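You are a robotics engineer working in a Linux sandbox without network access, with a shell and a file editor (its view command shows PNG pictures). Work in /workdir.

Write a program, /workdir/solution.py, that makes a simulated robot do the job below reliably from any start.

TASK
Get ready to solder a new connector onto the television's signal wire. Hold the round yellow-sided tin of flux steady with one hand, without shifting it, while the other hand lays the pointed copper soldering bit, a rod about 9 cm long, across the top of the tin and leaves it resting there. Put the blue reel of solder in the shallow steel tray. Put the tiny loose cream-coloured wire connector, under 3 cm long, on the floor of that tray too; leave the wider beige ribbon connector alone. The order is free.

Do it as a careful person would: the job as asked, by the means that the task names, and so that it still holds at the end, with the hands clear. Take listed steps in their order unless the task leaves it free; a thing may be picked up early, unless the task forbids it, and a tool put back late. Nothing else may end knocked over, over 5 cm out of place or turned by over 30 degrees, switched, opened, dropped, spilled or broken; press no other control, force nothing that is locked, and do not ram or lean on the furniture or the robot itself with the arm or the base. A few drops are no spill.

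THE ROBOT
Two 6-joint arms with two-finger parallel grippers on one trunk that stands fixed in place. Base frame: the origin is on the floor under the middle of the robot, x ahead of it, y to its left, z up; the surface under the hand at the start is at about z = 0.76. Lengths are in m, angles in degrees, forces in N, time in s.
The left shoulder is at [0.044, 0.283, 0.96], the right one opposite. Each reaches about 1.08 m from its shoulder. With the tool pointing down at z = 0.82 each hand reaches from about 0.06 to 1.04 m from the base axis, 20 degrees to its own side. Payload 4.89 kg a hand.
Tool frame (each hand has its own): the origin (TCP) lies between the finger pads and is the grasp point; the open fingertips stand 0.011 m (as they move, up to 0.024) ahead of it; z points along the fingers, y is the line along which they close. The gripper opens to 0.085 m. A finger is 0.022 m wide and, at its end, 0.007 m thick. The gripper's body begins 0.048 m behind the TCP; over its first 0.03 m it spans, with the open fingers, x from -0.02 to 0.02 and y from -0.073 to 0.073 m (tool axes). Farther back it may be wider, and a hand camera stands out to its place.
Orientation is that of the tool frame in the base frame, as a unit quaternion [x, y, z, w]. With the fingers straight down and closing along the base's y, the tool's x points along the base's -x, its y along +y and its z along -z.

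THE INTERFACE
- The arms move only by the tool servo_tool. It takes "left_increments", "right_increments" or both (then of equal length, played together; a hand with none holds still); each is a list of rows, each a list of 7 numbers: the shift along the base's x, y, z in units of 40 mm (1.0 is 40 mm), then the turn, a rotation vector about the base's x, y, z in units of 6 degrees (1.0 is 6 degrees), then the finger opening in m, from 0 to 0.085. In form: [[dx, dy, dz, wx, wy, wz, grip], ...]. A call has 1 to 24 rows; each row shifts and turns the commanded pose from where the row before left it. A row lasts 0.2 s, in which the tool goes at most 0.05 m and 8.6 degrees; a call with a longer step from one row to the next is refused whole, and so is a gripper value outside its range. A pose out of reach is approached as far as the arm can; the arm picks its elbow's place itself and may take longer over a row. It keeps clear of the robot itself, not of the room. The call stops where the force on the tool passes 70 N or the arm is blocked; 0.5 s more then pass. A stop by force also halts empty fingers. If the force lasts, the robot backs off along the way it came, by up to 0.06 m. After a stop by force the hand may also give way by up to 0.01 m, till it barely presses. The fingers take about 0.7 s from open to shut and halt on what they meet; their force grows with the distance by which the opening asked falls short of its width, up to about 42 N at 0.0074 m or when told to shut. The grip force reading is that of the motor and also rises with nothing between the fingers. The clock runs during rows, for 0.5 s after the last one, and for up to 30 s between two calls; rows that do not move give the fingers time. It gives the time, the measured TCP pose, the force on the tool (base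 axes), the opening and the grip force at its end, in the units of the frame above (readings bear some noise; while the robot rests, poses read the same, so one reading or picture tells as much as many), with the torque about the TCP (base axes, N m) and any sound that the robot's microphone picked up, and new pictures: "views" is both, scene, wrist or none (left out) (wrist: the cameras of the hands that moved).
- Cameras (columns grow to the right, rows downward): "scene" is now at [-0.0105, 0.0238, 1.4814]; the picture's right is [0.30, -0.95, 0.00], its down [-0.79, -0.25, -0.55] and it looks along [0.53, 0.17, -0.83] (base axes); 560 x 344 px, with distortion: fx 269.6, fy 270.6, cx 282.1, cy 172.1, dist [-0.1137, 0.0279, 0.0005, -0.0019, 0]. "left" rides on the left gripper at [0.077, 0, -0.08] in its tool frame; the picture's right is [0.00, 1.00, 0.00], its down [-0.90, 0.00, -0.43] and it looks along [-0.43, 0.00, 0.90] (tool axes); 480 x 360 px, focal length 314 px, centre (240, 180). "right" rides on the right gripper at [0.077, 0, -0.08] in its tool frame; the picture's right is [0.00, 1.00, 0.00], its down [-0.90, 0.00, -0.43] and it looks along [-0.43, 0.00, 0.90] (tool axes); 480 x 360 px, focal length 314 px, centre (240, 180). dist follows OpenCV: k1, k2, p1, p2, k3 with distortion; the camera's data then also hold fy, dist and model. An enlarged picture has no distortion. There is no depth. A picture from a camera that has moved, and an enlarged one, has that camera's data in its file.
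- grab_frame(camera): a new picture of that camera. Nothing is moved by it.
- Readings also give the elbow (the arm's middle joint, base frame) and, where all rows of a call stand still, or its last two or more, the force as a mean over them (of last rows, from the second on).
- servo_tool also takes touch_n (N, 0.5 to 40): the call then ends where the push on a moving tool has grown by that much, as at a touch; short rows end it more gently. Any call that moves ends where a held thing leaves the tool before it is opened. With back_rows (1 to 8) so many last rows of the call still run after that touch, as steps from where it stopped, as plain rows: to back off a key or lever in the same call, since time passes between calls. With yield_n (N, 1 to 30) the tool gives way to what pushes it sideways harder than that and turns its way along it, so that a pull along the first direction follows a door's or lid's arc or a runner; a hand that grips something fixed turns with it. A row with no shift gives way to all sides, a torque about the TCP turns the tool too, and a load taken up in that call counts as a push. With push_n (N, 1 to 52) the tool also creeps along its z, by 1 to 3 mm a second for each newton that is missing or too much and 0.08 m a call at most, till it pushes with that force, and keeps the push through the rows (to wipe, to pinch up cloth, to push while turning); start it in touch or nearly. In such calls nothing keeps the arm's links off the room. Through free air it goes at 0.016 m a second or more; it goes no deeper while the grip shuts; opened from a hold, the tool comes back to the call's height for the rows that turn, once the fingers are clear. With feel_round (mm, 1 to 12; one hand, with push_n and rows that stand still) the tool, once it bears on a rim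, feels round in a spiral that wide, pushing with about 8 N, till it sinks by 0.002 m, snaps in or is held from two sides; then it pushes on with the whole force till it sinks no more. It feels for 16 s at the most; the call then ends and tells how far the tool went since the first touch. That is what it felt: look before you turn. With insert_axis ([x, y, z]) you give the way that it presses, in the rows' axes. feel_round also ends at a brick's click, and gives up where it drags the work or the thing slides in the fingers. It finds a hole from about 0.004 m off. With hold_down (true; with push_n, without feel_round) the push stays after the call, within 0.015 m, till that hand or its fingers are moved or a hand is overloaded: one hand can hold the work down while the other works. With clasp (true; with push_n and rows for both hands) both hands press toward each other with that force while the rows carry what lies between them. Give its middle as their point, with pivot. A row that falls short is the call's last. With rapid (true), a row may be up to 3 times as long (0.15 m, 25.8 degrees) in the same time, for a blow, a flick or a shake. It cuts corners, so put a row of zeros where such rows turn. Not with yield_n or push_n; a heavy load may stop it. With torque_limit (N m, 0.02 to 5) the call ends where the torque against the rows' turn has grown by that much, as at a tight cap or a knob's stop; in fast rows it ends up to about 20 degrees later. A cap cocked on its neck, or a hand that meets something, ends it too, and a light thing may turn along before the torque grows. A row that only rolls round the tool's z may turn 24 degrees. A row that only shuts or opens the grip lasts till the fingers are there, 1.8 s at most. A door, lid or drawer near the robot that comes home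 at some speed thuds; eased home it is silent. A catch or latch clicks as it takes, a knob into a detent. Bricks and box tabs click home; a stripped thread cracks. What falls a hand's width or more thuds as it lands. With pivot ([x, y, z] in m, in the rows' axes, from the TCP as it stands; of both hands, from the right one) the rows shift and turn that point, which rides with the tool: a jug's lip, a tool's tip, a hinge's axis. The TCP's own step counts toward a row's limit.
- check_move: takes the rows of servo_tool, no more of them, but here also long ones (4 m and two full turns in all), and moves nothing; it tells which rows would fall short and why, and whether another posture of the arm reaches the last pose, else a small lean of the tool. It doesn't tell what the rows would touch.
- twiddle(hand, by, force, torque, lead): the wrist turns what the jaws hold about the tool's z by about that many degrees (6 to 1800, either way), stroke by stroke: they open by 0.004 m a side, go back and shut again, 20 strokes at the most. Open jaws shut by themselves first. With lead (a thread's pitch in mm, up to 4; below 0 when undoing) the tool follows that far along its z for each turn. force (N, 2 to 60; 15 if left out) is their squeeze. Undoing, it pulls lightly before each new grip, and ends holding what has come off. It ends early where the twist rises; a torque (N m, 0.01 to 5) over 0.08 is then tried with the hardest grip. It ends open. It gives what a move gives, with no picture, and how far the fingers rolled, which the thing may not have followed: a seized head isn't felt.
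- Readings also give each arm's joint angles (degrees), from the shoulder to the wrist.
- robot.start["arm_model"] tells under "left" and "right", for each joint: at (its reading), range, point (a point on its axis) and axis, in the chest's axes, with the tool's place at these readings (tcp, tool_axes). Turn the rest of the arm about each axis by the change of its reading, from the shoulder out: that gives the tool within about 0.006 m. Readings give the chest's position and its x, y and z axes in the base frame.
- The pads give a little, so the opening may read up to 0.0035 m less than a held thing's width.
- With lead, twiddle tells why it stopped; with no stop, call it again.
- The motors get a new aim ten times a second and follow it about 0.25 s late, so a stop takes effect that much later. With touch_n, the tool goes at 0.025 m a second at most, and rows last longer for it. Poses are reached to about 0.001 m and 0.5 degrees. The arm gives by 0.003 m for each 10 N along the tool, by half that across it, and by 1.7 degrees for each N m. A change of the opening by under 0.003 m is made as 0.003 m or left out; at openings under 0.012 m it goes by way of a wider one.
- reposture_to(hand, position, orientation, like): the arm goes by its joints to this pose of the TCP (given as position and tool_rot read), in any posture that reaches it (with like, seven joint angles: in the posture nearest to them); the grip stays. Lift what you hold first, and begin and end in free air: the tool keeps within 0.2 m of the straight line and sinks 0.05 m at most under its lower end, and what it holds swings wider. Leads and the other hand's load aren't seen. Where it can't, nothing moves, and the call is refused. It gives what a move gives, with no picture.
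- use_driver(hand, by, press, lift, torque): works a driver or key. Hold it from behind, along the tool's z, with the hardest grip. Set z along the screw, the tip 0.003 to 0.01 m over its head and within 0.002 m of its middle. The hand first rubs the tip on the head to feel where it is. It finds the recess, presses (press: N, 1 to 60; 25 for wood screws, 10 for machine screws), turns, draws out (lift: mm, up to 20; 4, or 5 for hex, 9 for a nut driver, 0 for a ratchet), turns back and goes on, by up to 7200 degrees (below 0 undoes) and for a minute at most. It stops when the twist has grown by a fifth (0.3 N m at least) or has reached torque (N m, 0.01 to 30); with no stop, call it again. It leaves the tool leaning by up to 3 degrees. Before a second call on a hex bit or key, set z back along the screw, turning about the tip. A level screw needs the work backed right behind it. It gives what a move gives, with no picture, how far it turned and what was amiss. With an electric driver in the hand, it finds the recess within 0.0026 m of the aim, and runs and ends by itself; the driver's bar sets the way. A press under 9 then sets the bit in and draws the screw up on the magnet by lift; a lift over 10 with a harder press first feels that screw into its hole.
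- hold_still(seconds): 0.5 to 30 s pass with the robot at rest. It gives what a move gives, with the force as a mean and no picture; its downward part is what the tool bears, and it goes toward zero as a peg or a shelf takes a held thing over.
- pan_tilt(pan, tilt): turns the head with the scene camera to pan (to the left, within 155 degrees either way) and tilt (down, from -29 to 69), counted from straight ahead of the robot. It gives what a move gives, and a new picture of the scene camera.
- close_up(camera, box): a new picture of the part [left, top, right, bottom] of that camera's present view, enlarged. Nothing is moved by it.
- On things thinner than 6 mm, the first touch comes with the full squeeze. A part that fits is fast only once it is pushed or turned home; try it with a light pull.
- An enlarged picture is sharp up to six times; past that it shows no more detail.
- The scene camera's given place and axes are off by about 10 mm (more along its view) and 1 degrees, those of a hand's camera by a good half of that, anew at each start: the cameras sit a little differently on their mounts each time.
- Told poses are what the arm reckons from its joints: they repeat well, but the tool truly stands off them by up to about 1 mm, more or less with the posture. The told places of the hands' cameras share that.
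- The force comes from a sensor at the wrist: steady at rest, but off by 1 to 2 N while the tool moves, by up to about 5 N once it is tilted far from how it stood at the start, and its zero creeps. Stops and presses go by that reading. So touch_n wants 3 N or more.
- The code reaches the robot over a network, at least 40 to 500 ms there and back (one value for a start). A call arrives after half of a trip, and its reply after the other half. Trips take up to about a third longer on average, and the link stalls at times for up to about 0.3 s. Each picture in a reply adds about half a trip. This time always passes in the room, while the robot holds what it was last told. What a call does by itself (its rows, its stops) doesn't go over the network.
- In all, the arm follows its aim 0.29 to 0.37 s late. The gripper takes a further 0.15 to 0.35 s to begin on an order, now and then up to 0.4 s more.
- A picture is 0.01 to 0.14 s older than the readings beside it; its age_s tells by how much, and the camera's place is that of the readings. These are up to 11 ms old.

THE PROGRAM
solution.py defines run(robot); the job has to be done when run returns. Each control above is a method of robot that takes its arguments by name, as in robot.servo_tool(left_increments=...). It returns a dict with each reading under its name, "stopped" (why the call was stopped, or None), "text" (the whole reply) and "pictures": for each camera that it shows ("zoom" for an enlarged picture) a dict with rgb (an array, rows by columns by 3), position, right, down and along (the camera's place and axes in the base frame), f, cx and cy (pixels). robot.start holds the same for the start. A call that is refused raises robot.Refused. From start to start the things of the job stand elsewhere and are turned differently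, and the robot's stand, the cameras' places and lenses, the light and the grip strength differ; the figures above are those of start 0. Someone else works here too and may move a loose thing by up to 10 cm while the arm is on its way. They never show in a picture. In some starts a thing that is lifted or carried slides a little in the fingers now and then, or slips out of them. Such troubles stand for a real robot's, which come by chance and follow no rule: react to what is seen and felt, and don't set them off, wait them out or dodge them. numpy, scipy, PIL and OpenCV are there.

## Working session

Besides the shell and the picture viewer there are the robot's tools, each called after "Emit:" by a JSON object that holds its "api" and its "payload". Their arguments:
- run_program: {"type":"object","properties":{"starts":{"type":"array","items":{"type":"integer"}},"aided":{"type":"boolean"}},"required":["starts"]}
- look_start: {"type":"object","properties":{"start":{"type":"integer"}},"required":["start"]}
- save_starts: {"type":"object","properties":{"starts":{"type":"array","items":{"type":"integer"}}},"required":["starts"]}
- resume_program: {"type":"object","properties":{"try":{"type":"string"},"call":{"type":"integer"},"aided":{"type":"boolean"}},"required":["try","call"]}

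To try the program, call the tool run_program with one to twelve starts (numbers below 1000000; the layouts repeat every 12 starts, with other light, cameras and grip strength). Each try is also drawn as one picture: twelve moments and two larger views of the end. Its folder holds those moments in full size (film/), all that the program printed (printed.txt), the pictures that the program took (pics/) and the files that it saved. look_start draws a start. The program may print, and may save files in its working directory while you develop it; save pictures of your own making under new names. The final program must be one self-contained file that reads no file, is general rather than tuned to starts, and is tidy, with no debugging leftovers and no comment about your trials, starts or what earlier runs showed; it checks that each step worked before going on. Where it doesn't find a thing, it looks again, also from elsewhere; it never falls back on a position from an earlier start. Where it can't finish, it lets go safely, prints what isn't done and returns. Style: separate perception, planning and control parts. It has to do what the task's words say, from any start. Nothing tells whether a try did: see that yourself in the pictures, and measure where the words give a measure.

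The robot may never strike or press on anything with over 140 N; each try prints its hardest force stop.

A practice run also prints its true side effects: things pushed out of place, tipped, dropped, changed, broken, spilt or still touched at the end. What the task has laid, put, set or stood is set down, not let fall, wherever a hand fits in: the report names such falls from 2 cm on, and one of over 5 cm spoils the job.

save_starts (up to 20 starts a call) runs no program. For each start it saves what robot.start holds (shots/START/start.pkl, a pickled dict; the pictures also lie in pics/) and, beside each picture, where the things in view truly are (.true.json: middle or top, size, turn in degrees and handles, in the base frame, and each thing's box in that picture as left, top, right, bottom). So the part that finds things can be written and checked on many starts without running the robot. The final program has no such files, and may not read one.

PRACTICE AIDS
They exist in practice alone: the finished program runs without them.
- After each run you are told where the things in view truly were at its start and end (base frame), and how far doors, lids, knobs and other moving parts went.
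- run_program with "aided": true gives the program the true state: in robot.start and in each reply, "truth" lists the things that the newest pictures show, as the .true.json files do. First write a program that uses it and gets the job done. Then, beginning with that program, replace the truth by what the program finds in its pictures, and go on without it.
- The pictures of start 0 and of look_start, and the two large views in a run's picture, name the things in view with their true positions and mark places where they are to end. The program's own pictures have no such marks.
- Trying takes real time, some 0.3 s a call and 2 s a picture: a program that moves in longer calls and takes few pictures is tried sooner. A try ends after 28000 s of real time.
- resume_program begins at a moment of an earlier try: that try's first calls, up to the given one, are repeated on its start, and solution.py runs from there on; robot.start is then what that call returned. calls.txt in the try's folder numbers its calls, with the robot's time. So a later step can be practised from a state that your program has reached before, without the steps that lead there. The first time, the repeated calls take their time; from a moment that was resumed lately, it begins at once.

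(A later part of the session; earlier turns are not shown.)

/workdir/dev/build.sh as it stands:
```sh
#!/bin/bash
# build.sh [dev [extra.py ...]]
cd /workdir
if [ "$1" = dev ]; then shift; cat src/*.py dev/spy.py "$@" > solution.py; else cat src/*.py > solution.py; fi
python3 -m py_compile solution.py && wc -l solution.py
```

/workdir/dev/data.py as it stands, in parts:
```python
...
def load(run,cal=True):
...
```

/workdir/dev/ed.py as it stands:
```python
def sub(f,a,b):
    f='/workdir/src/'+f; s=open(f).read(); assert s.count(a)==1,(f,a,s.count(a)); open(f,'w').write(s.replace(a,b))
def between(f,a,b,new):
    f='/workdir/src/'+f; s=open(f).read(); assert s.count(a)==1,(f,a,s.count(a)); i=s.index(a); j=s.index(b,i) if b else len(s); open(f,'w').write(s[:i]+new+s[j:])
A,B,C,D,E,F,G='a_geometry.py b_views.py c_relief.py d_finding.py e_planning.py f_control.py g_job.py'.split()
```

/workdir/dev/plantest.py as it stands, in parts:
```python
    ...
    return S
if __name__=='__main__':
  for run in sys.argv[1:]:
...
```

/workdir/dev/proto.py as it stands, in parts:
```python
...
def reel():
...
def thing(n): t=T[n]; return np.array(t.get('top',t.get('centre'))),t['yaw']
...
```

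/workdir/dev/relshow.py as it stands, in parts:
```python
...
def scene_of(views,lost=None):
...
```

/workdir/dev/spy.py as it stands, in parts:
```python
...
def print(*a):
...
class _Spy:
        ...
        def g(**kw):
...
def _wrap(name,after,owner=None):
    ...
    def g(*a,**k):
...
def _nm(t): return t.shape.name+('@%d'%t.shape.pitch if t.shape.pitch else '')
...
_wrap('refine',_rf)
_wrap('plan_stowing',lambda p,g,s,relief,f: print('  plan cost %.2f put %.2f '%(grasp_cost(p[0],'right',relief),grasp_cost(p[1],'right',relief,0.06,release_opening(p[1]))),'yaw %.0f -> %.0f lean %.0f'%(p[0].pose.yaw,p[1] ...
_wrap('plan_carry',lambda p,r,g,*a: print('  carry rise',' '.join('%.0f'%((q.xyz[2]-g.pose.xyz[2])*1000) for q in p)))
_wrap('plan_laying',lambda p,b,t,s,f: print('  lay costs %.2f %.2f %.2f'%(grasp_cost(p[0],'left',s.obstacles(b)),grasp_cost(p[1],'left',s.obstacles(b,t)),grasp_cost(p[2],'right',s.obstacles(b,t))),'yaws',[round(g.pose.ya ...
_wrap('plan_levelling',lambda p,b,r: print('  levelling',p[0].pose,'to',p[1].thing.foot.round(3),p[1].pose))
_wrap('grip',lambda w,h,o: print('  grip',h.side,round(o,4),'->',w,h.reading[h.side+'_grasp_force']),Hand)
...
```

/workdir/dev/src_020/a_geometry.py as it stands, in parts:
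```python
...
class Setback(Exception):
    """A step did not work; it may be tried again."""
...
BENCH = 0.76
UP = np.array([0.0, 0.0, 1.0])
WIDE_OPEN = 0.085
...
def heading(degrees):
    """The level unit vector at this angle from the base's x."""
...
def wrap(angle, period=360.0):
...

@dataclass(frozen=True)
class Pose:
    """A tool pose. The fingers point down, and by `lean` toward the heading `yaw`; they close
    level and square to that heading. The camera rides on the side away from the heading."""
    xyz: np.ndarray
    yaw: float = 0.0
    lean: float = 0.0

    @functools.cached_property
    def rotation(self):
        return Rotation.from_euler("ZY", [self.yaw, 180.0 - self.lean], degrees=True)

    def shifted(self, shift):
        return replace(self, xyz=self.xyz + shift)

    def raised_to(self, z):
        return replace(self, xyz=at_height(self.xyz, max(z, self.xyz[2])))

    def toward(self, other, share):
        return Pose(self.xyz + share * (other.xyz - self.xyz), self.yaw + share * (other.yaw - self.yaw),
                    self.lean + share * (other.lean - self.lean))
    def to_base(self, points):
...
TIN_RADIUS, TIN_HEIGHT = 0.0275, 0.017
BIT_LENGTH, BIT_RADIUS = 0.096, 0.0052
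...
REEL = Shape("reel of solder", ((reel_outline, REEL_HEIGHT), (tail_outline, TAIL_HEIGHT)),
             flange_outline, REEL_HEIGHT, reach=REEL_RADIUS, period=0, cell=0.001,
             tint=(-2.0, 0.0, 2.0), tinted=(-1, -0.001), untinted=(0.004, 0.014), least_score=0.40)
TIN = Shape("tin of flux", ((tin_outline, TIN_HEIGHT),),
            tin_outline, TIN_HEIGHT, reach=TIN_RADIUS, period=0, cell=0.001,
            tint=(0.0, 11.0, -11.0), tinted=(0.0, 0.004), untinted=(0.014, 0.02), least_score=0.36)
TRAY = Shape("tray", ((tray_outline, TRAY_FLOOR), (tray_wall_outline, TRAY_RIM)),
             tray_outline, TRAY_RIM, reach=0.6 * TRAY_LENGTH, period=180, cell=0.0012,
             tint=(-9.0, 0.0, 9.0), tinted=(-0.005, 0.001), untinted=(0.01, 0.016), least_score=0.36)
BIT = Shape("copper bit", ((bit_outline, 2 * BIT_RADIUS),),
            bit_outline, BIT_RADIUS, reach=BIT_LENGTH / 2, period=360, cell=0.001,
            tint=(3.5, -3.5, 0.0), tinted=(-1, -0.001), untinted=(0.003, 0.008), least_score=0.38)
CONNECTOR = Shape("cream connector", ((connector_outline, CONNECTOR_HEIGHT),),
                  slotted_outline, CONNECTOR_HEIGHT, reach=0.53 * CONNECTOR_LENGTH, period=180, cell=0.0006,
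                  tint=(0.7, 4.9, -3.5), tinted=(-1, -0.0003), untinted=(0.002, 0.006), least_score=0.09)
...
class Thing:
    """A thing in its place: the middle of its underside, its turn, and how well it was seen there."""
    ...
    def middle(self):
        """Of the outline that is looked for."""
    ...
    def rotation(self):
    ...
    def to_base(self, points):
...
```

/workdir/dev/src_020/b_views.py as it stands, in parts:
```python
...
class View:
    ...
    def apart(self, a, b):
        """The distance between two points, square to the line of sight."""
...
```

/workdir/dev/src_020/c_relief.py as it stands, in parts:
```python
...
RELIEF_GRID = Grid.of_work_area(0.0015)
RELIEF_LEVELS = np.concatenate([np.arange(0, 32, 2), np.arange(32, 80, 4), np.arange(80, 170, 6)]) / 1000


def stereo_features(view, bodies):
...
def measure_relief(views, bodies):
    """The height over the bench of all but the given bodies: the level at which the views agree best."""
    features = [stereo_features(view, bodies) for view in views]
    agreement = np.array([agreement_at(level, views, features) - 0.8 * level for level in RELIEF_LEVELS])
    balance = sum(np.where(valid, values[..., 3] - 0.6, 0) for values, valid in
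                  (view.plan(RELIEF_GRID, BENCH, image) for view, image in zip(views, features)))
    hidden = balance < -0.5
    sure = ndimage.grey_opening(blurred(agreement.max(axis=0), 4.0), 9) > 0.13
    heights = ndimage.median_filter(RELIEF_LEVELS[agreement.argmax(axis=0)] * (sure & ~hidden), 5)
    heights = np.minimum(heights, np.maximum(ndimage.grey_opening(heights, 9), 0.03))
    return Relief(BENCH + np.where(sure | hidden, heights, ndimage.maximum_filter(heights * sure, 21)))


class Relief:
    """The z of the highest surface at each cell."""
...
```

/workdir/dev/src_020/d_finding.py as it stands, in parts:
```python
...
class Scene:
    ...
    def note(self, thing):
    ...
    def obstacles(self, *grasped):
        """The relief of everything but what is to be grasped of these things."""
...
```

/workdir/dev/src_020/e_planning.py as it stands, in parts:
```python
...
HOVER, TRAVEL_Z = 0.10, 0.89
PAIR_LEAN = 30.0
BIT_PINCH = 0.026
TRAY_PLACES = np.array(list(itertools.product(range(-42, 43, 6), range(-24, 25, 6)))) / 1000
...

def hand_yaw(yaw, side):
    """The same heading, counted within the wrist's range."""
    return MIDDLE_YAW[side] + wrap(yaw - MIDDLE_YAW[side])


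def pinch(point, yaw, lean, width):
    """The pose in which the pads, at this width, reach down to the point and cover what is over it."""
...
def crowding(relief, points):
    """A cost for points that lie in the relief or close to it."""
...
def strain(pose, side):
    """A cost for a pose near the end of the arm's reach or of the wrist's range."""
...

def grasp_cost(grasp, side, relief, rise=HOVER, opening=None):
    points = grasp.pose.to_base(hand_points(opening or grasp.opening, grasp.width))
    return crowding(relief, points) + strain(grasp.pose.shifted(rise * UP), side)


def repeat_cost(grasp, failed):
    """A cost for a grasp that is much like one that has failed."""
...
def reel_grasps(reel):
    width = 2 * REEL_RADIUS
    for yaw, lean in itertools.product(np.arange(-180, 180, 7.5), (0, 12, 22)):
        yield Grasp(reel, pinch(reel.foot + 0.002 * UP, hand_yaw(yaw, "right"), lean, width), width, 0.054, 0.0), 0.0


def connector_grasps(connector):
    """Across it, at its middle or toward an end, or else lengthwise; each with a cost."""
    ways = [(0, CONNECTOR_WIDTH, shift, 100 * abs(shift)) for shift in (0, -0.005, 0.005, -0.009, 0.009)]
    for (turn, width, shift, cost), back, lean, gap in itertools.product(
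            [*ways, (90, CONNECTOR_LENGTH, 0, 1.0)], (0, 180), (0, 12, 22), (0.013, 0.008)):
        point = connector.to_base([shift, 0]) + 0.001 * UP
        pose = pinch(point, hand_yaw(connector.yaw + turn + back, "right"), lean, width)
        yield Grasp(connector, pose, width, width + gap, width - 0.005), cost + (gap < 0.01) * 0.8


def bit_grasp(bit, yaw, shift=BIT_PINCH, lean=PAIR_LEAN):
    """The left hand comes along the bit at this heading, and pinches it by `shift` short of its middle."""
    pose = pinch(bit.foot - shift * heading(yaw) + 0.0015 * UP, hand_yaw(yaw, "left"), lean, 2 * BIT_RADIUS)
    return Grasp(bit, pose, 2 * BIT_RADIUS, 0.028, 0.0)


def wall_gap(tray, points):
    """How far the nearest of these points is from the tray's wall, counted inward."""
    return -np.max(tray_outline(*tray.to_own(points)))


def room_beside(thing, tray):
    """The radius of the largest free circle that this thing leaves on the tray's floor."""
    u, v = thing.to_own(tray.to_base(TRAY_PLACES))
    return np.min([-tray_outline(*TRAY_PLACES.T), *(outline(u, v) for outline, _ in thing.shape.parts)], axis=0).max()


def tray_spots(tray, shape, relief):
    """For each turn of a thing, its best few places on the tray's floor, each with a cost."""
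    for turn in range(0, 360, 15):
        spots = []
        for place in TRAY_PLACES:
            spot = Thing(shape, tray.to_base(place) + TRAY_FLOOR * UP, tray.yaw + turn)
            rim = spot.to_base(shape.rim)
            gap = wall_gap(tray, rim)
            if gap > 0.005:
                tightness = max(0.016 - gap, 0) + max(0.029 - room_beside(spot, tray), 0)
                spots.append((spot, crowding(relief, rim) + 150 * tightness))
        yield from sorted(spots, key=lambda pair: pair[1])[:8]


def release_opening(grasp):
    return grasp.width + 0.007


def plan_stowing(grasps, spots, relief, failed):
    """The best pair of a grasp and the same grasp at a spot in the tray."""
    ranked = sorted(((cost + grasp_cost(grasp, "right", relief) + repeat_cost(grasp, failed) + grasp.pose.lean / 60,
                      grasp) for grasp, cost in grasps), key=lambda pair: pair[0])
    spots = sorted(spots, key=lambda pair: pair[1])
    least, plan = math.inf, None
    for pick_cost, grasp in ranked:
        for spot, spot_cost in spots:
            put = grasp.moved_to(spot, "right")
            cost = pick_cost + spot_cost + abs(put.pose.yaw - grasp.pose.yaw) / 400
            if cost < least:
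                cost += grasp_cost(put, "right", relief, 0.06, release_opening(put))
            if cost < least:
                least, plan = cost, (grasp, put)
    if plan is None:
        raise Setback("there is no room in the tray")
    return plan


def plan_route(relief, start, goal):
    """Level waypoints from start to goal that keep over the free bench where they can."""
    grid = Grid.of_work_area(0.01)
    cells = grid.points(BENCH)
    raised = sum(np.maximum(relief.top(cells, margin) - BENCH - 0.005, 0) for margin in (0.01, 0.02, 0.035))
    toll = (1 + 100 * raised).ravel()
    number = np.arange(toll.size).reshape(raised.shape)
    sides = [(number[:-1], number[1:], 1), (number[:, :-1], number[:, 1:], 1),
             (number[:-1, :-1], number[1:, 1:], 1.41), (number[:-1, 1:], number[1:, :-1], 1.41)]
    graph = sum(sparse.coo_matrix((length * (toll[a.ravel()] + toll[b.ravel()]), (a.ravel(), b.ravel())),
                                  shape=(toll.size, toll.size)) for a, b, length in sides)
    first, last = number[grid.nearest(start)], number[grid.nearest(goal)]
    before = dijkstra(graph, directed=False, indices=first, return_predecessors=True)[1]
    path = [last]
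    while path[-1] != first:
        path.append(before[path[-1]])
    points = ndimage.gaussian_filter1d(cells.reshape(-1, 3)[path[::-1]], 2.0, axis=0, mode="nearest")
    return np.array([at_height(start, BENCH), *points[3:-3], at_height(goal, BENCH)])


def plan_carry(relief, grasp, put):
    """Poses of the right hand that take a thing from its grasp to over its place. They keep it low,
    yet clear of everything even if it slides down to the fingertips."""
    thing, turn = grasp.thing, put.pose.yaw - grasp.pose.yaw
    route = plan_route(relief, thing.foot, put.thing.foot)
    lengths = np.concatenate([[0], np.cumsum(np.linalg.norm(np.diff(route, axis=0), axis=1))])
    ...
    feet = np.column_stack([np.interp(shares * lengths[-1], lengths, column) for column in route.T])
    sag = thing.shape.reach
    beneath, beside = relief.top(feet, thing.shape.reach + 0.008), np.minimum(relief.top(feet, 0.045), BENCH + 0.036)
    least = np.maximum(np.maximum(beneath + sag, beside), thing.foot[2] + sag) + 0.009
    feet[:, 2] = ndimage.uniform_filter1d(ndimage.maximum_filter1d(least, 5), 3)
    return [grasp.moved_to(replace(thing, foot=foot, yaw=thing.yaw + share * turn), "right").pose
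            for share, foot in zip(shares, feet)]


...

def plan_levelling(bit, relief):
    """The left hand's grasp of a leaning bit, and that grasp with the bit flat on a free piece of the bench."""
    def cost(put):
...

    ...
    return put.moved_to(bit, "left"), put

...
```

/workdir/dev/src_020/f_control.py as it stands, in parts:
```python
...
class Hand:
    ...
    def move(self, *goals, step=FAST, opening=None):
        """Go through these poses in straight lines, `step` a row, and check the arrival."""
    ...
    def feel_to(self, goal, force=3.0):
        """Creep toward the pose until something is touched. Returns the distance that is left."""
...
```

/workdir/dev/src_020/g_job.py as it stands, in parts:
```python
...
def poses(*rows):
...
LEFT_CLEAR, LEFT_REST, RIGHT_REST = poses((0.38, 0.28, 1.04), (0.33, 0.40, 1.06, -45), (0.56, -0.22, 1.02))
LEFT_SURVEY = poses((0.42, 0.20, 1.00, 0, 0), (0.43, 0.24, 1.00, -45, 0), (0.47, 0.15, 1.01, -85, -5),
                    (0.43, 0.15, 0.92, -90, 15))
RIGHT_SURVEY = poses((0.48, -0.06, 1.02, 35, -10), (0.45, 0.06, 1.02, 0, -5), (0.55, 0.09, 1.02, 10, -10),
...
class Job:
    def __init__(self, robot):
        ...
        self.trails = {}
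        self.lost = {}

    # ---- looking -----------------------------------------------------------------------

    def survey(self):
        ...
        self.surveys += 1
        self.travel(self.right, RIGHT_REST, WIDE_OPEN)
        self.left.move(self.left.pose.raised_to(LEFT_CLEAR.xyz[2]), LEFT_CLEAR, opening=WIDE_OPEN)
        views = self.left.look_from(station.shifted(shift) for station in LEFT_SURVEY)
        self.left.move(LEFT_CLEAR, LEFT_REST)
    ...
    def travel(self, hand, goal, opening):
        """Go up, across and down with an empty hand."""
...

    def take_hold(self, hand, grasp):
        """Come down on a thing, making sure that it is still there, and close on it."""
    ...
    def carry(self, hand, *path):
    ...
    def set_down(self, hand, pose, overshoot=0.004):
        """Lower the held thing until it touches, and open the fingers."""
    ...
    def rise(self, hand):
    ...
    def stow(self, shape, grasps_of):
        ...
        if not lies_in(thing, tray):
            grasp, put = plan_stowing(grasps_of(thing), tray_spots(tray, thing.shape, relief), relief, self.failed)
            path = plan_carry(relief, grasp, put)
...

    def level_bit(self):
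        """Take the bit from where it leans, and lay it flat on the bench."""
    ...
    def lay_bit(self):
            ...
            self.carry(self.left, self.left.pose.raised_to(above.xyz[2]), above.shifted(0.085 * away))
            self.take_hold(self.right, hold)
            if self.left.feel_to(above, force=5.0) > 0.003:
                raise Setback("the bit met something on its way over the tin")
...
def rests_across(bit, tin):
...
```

View /workdir/view/m.png

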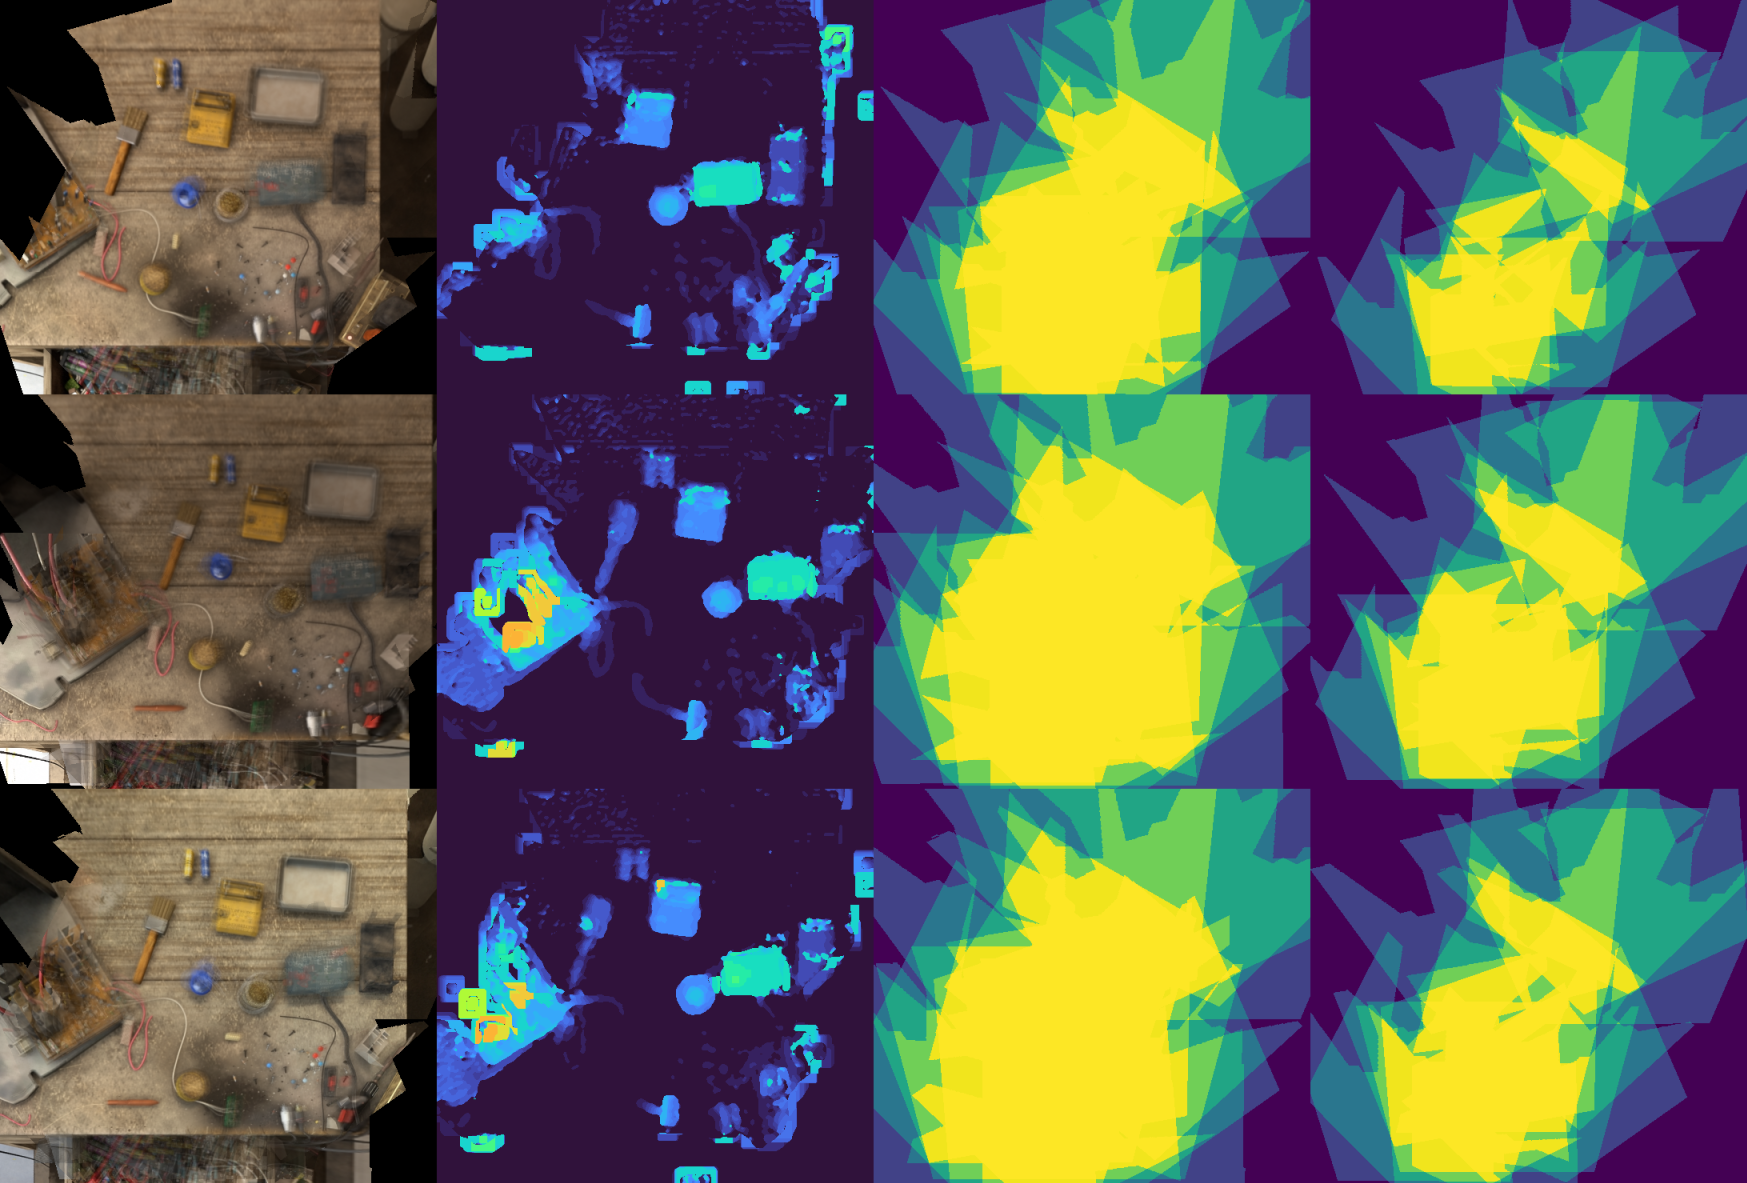

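```bash
cd /workdir && cat > /tmp/e.py <<'EOF'
exec(open('dev/ed.py').read())
# ---- side goes into the grasp
between(E,'@dataclass(frozen=True)\nclass Grasp:','def hand_yaw','''@dataclass(frozen=True)
class Grasp:
    """A pose of one hand at a thing, with the thing's width between the fingers, their opening
    on the way in, and the opening to ask for so that they hold it."""
    side: str
    thing: Thing
    pose: Pose
    width: float
    opening: float
    squeeze: float

    def moved_to(self, thing):
        """The same grasp when the thing stands there."""
        place = thing.middle + (thing.rotation * self.thing.rotation.inv()).apply(self.pose.xyz - self.thing.middle)
        bearing = self.pose.yaw - self.thing.yaw
        lean = self.pose.lean + (thing.shape.pitch - self.thing.shape.pitch) * math.cos(math.radians(bearing))
        return replace(self, thing=thing, pose=Pose(place, hand_yaw(thing.yaw + bearing, self.side), lean))


''')
sub(E,'''def grasp_cost(grasp, side, relief, rise=HOVER, opening=None):''','''def grasp_cost(grasp, relief, rise=HOVER, opening=None):''')
sub(E,'''strain(grasp.pose.shifted(rise * UP), side)''','''strain(grasp.pose.shifted(rise * UP), grasp.side)''')
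sub(E,'''        yield Grasp(reel, pinch(reel.foot + 0.002 * UP, hand_yaw(yaw, "right"), lean, width), width, 0.054, 0.0), 0.0
''','''        pose = pinch(reel.foot + 0.002 * UP, hand_yaw(yaw, "right"), lean, width)
        yield Grasp("right", reel, pose, width, 0.054, 0.0), 0.0
''')
sub(E,'yield Grasp(connector, pose,','yield Grasp("right", connector, pose,')
between(E,'def bit_grasp(','def wall_gap','''def bit_grasp(bit, yaw, shift=BIT_PINCH, lean=PAIR_LEAN):
    """The left hand comes along the bit at this heading, and pinches it by `shift` short of its middle."""
    pose = pinch(bit.foot - shift * heading(yaw) + 0.0015 * UP, hand_yaw(yaw, "left"), lean, 2 * BIT_RADIUS)
    return Grasp("left", bit, pose, 2 * BIT_RADIUS, 0.028, 0.0)


def steep_bit_grasps(bit):
    """Grasps that take little room, each with a cost. A leaning bit is taken near its low end."""
    shifts = (BIT_PINCH,) if bit.shape.pitch else (0.0, BIT_PINCH / 2, BIT_PINCH, -BIT_PINCH)
    for (back, sense), shift, lean in itertools.product(((0, 1), (180, -1)), shifts, (0, 15)):
        yield bit_grasp(replace(bit, shape=BIT), bit.yaw + back, sense * shift, lean).moved_to(bit), 10 * abs(shift)


def laying_grasp(bit, relief, failed):
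    """The best grasp of the bit for laying it across the tin, and its cost."""
    choices = []
    for back, shift in itertools.product((0, 180), (BIT_PINCH, BIT_PINCH - 0.006)):
        grasp = bit_grasp(bit, bit.yaw + back, shift)
        choices.append((grasp, grasp_cost(grasp, relief) + repeat_cost(grasp, failed)
                        + (wrap(grasp.pose.yaw - LAYING_YAW) / 60) ** 2 + 100 * (BIT_PINCH - shift)))
    return min(choices, key=lambda pair: pair[1])


def lies_handy(bit, relief, failed):
    return not bit.shape.pitch and laying_grasp(bit, relief, failed)[1] < 0.6


def handy_spots(near, relief):
    """Places for the bit, at or beyond this point of the bench, from which it can be laid; each with a cost."""
    for ahead, aside in itertools.product(np.arange(0, 0.05, 0.01), np.arange(-0.04, 0.05, 0.01)):
        spot = Thing(BIT, np.array([near[0] + ahead, near[1] + aside, BENCH]), LAYING_YAW)
        rod = spot.to_base(np.linspace([-BIT_LENGTH / 2, 0], [BIT_LENGTH / 2, 0], 20))
        yield spot, (crowding(relief, rod) + grasp_cost(bit_grasp(spot, LAYING_YAW), relief)
                     + 5 * math.hypot(ahead, aside))


''')
between(E,'def plan_stowing','def plan_route','''def plan_transfer(grasps, spots, relief, failed):
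    """The best pair of a grasp and the same grasp at one of the spots."""
    ranked = sorted(((cost + grasp_cost(grasp, relief) + repeat_cost(grasp, failed) + abs(grasp.pose.lean) / 60, grasp)
                     for grasp, cost in grasps), key=lambda pair: pair[0])
    spots = sorted(spots, key=lambda pair: pair[1])
    least, plan = math.inf, None
    for pick_cost, grasp in ranked:
        for spot, spot_cost in spots:
            put = grasp.moved_to(spot)
            cost = pick_cost + spot_cost + abs(put.pose.yaw - grasp.pose.yaw) / 400
            if cost < least:
                cost += grasp_cost(put, relief, 0.06, release_opening(put))
            if cost < least:
                least, plan = cost, (grasp, put)
    if plan is None:
        raise Setback("there is no room to put the thing down")
    return plan


''')
sub(E,'"""Poses of the right hand that take a thing from its grasp to over its place. They keep it low,','"""Poses of the hand that take a thing from its grasp to over its place. They keep it low,')
sub(E,'sag = thing.shape.reach\n','sag = min(thing.shape.reach, 0.02)\n')
sub(E,'grasp.moved_to(replace(thing, foot=foot, yaw=thing.yaw + share * turn), "right").pose','grasp.moved_to(replace(put.thing, foot=foot, yaw=thing.yaw + share * turn)).pose')
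between(E,'def plan_levelling',None,'''def waiting_pose(put):
    """Where the left hand waits with the bit, level with its way in, while the right hand takes the tin."""
    return put.pose.shifted(LAYING_RISE * UP - 0.085 * heading(put.pose.yaw))


def plan_laying(bit, tin, scene, failed):
    """The left hand's grasp of the bit, that grasp with the bit across the tin, and the right hand's
    grasp of the tin. The hands lean toward each other from opposite sides, which keeps them apart."""
    grasp = laying_grasp(bit, scene.obstacles(bit), failed)[0]
    relief, plans = scene.obstacles(bit, tin), []
    for turn, skew in itertools.product(range(-60, 61, 10), (-15, 0, 15)):
        put = grasp.moved_to(Thing(BIT, tin.foot + TIN_HEIGHT * UP, bit.yaw - grasp.pose.yaw + LAYING_YAW + turn))
        yaw = LAYING_YAW + 180 + turn + skew
        pose = pinch(tin.foot + 0.005 * UP - 0.003 * heading(yaw), yaw, PAIR_LEAN, 2 * TIN_RADIUS)
        hold = Grasp("right", tin, pose, 2 * TIN_RADIUS, 0.070, 0.050)
        cost = sum(grasp_cost(each, relief) for each in (replace(put, pose=waiting_pose(put)), put, hold))
        plans.append((cost + repeat_cost(hold, failed) + (turn / 60) ** 2 + abs(skew) / 20, put, hold))
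    return (grasp, *min(plans, key=lambda plan: plan[0])[1:])
''')
sub(E,'''PAIR_LEAN = 30.0
''','''PAIR_LEAN, LAYING_YAW, LAYING_RISE = 30.0, -90.0, 0.013
''')
# ---- job
sub(G,'''LEFT_SURVEY = poses((0.42, 0.20, 1.00, 0, 0), (0.43, 0.24, 1.00, -45, 0), (0.47, 0.15, 1.01, -85, -5),
                    (0.43, 0.15, 0.92, -90, 15))''','''LEFT_SURVEY = poses((0.40, 0.33, 1.04, 0, -5), (0.45, 0.28, 1.03, 40, -5), (0.42, 0.20, 1.00, 0, 0),
                    (0.43, 0.24, 1.00, -45, 0), (0.47, 0.15, 1.01, -85, -5), (0.43, 0.15, 0.92, -90, 15))''')
sub(G,'''        self.travel(self.right, RIGHT_REST, WIDE_OPEN)
        self.left.move(self.left.pose.raised_to(LEFT_CLEAR.xyz[2]), LEFT_CLEAR, opening=WIDE_OPEN)
        views =''','''        self.clear_hands()
        views =''')
sub(G,'''    def take_hold(self, hand, grasp):''','''    def clear_hands(self):
        self.travel(self.right, RIGHT_REST, WIDE_OPEN)
        self.left.move(self.left.pose.raised_to(LEFT_CLEAR.xyz[2]), LEFT_CLEAR, opening=WIDE_OPEN)

    def take_hold(self, hand, grasp):''')
sub(G,'''        try:
            self.travel(self.right, RIGHT_REST, WIDE_OPEN)
        except''','''        try:
            self.clear_hands()
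        except''')
sub(G,'plan_stowing(grasps_of','plan_transfer(grasps_of')
between(G,'    def level_bit(self):','            self.take_hold(self.right, hold)','''    def make_bit_handy(self):
        """If the bit leans, or lies where the leaning hand has no room, move it to near where it was first seen."""
        bit = self.scene[BIT]
        relief, first_place = self.scene.obstacles(bit), self.first_places.setdefault(BIT.name, bit.foot)
        if not lies_handy(bit, relief, self.failed):
            grasp, put = plan_transfer(steep_bit_grasps(bit), handy_spots(first_place, relief), relief, self.failed)
            path = plan_carry(relief, grasp, put)
            self.take_hold(self.left, grasp)
            self.carry(self.left, *path)
            self.set_down(self.left, put.pose)
            self.rise(self.left)
            self.scene.note(put.thing)

    def lay_bit(self):
        """Pick the bit up with the left hand, hold the tin with the right, and lay the bit across it."""
        bit, tin = self.scene[BIT], self.scene[TIN]
        if not rests_across(bit, tin):
            self.travel(self.right, RIGHT_REST, WIDE_OPEN)
            self.make_bit_handy()
            grasp, put, hold = plan_laying(self.scene[BIT], tin, self.scene, self.failed)
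            waiting, away = waiting_pose(put), -heading(put.pose.yaw)
            self.take_hold(self.left, grasp)
            self.carry(self.left, self.left.pose.raised_to(waiting.xyz[2]), waiting)
''')
sub(G,'self.left.feel_to(above, force=5.0)','self.left.feel_to(put.pose.shifted(LAYING_RISE * UP), force=5.0)')
sub(G,'''        self.lost = {}
''','''        self.lost = {}
        self.first_places = {}
''')
sub(C,'''    return Relief(BENCH + np.where(sure | hidden, heights, ndimage.maximum_filter(heights * sure, 21)))
''','''    heights = np.where(sure | hidden, heights, ndimage.maximum_filter(heights * sure, 21))
    in_sight = sum(view.plan(RELIEF_GRID, BENCH + UNSEEN_HEIGHT / 2, view.clear)[1] for view in views)
    return Relief(BENCH + np.where(in_sight < 2, UNSEEN_HEIGHT, heights))
''')
sub(C,'''np.arange(80, 170, 6)]) / 1000
''','''np.arange(80, 170, 6)]) / 1000
UNSEEN_HEIGHT = 0.08
''')
sub(C,'''    """The height over the bench of all but the given bodies: the level at which the views agree best."""''','''    """The height over the bench of all but the given bodies: the level at which the views agree best.
    What is in sight of too few views is taken to be tall."""''')
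s=open('dev/spy.py').read()
s=s.replace("_wrap('plan_stowing'","_wrap('plan_transfer'").replace(",'right',relief",",relief").replace(",'left',s.obs",",s.obs").replace(",'right',s.obs",",s.obs")
s=s.replace("""_wrap('plan_levelling',lambda p,b,r: print('  levelling',p[0].pose,'to',p[1].thing.foot.round(3),p[1].pose))""","""_wrap('laying_grasp',lambda p,b,r,f: print('  laying grasp cost %.2f'%p[1],_nm(b)))""")
s=s.replace("'yaws',[round(g.pose.yaw) for g in p]))","'wait %.2f'%grasp_cost(replace(p[1],pose=waiting_pose(p[1])),s.obstacles(b,t)),'yaws',[round(g.pose.yaw) for g in p]))")
open('dev/spy.py','w').write(s)
EOF
python3 /tmp/e.py && dev/build.sh dev && cat > /tmp/r2.py <<'EOF'
exec(open('/workdir/dev/relshow.py').read())
from multiprocessing import Pool
def one(arg):
    run,a=arg
    cv2.setNumThreads(1)
    V,M=load(run); views=V[a:a+13]
    sc=scene_of(views); pickle.dump(({k:(t.foot,t.yaw) for k,t in sc.things.items()},sc.background.tops),open('/tmp/sc_%s_%d.pkl'%(run[5:],a),'wb'))
    out=[run[5:]]
    for shape,go in ((REEL,reel_grasps),(CONNECTOR,connector_grasps)):
        t=sc[shape]; rel=sc.obstacles(t); g,p=plan_transfer(go(t),tray_spots(sc[TRAY],shape,rel),rel,[]); path=plan_carry(rel,g,p)
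        out.append('%.2f/%.2f yaw %4.0f>%4.0f l%2.0f rise %.0f'%(grasp_cost(g,rel),grasp_cost(p,rel,0.06,release_opening(p)),g.pose.yaw,p.pose.yaw,g.pose.lean,max(q.xyz[2]-g.pose.xyz[2] for q in path)*1000)); sc.note(p.thing)
    b,t=sc[BIT],sc[TIN]; g,p,h=plan_laying(b,t,sc,[]); r=sc.obstacles(b,t)
    out.append('lay %.2f | %.2f %.2f %.2f yaws %d %d tin %s'%(laying_grasp(b,sc.obstacles(b),[])[1],grasp_cost(replace(p,pose=waiting_pose(p)),r),grasp_cost(p,r),grasp_cost(h,r),p.pose.yaw,h.pose.yaw,t.foot[:2].round(3)))
    return ' | '.join(out)
if __name__=='__main__':
    print(os.cpu_count())
    with Pool(min(os.cpu_count(),6)) as P:
        for l in P.imap(one,[(r,0) for r in sorted(glob.glob('runs/019_*'))]+[('runs/020_start22',15)]): print(l,flush=True)
EOF
time python3 /tmp/r2.py; grep -h -e 'plan cost' -e 'lay costs' runs/019_start3[0-3]/log.txt | cut -c1-100
```

```text
1373 solution.py
2
019_start30 | 0.15/0.17 yaw  -30> -27 l 0 rise 49 | 0.05/1.23 yaw  -30>  70 l 0 rise 52 | lay 0.05 | 0.05 0.05 0.05 yaws -90 90 tin [0.558 0.039]
019_start31 | 0.14/0.14 yaw   68> -28 l12 rise 49 | 0.01/1.22 yaw    7>  70 l 0 rise 52 | lay 2.94 | 0.05 0.05 0.05 yaws -90 90 tin [0.531 0.11 ]
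019_start32 | 0.19/0.16 yaw  -60> -10 l 0 rise 49 | 0.03/0.95 yaw   75>  70 l 0 rise 52 | lay 0.36 | 0.05 0.05 0.05 yaws -90 90 tin [0.53  0.061]
019_start33 | 0.23/0.16 yaw  -68> -23 l 0 rise 49 | 0.04/1.21 yaw   82>  70 l 0 rise 52 | lay 0.05 | 0.05 0.05 0.05 yaws -90 90 tin [0.49  0.061]
019_start34 | 0.14/0.15 yaw   82> -25 l 0 rise 49 | 0.02/1.17 yaw   -6>  55 l 0 rise 46 | lay 2.67 | 0.05 0.05 0.05 yaws -90 90 tin [0.52  0.129]
019_start35 | 0.11/0.16 yaw   45> -30 l 0 rise 49 | 0.19/1.18 yaw   80>  70 l 0 rise 46 | lay 0.05 | 0.05 0.05 0.05 yaws -90 90 tin [0.503 0.057]
019_start36 | 0.12/0.15 yaw   60> -27 l 0 rise 49 | 0.41/1.14 yaw    0>  55 l 0 rise 46 | lay 0.05 | 0.05 0.05 0.05 yaws -90 90 tin [0.483 0.061]
019_start37 | 0.17/0.16 yaw  -30> -24 l 0 rise 49 | 0.00/1.17 yaw   45>  55 l 0 rise 52 | lay 1.34 | 0.05 0.05 0.05 yaws -90 90 tin [0.488 0.11 ]
019_start38 | 1.52/0.11 yaw   15>  -5 l22 rise 49 | 0.05/1.12 yaw   90>  55 l 0 rise 46 | lay 0.05 | 0.05 0.05 0.05 yaws -90 90 tin [0.481 0.026]
019_start39 | 0.13/0.18 yaw  -22> -28 l 0 rise 49 | 0.01/1.12 yaw   64>  55 l 0 rise 46 | lay 0.05 | 0.05 0.05 0.05 yaws -90 90 tin [0.483 0.061]
019_start40 | 0.15/0.16 yaw   90> -16 l 0 rise 49 | 0.02/0.82 yaw   69>  70 l12 rise 52 | lay 0.26 | 0.05 0.05 0.05 yaws -90 90 tin [0.503 0.086]
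019_start41 | 0.10/0.16 yaw   60> -30 l 0 rise 49 | 0.06/1.09 yaw  -38>  70 l12 rise 52 | lay 0.05 | 0.05 0.05 0.05 yaws -90 90 tin [0.534 0.057]
020_start22 | 0.12/0.15 yaw   82> -26 l 0 rise 49 | 0.02/1.16 yaw   -6>  55 l 0 rise 46 | lay 7.14 | 0.21 0.01 0.10 yaws -60 120 tin [0.521 0.128]
[  47.0]   plan cost 0.15 put 0.17  yaw -30 -> -27 lean 0 opening 0.054 at [ 0.862 -0.209  0.763] 26
[ 106.4]   plan cost 0.05 put 1.24  yaw -30 -> 70 lean 0 opening 0.022 at [ 0.846 -0.249  0.763] 250
[ 147.8]   lay costs 0.05 0.05 0.05 yaws [-90, -90, 90]
[  40.5]   plan cost 0.14 put 0.14  yaw 68 -> -28 lean 12 opening 0.054 at [ 0.909 -0.109  0.763] 26
[  99.3]   plan cost 0.01 put 1.29  yaw 7 -> 70 lean 0 opening 0.022 at [ 0.896 -0.15   0.763] 430
[ 134.3]   lay costs 0.05 0.05 0.05 yaws [-90, -90, 90]
[  37.6]   plan cost 0.19 put 0.16  yaw -60 -> -10 lean 0 opening 0.054 at [ 0.904 -0.159  0.763] 28
[  92.5]   plan cost 0.03 put 0.99  yaw 75 -> 70 lean 0 opening 0.022 at [ 0.896 -0.2    0.763] 430
[ 125.1]   lay costs 0.05 0.05 0.05 yaws [-90, -90, 90]
[  45.9]   plan cost 0.23 put 0.15  yaw -68 -> -24 lean 0 opening 0.054 at [ 0.859 -0.16   0.763] 26
[ 105.5]   plan cost 0.04 put 1.26  yaw 82 -> 70 lean 0 opening 0.022 at [ 0.844 -0.201  0.763] 430
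[ 145.6]   lay costs 0.05 0.05 0.05 yaws [-90, -90, 90]
real	4m39.333s
user	8m13.485s
sys	0m11.903s
```

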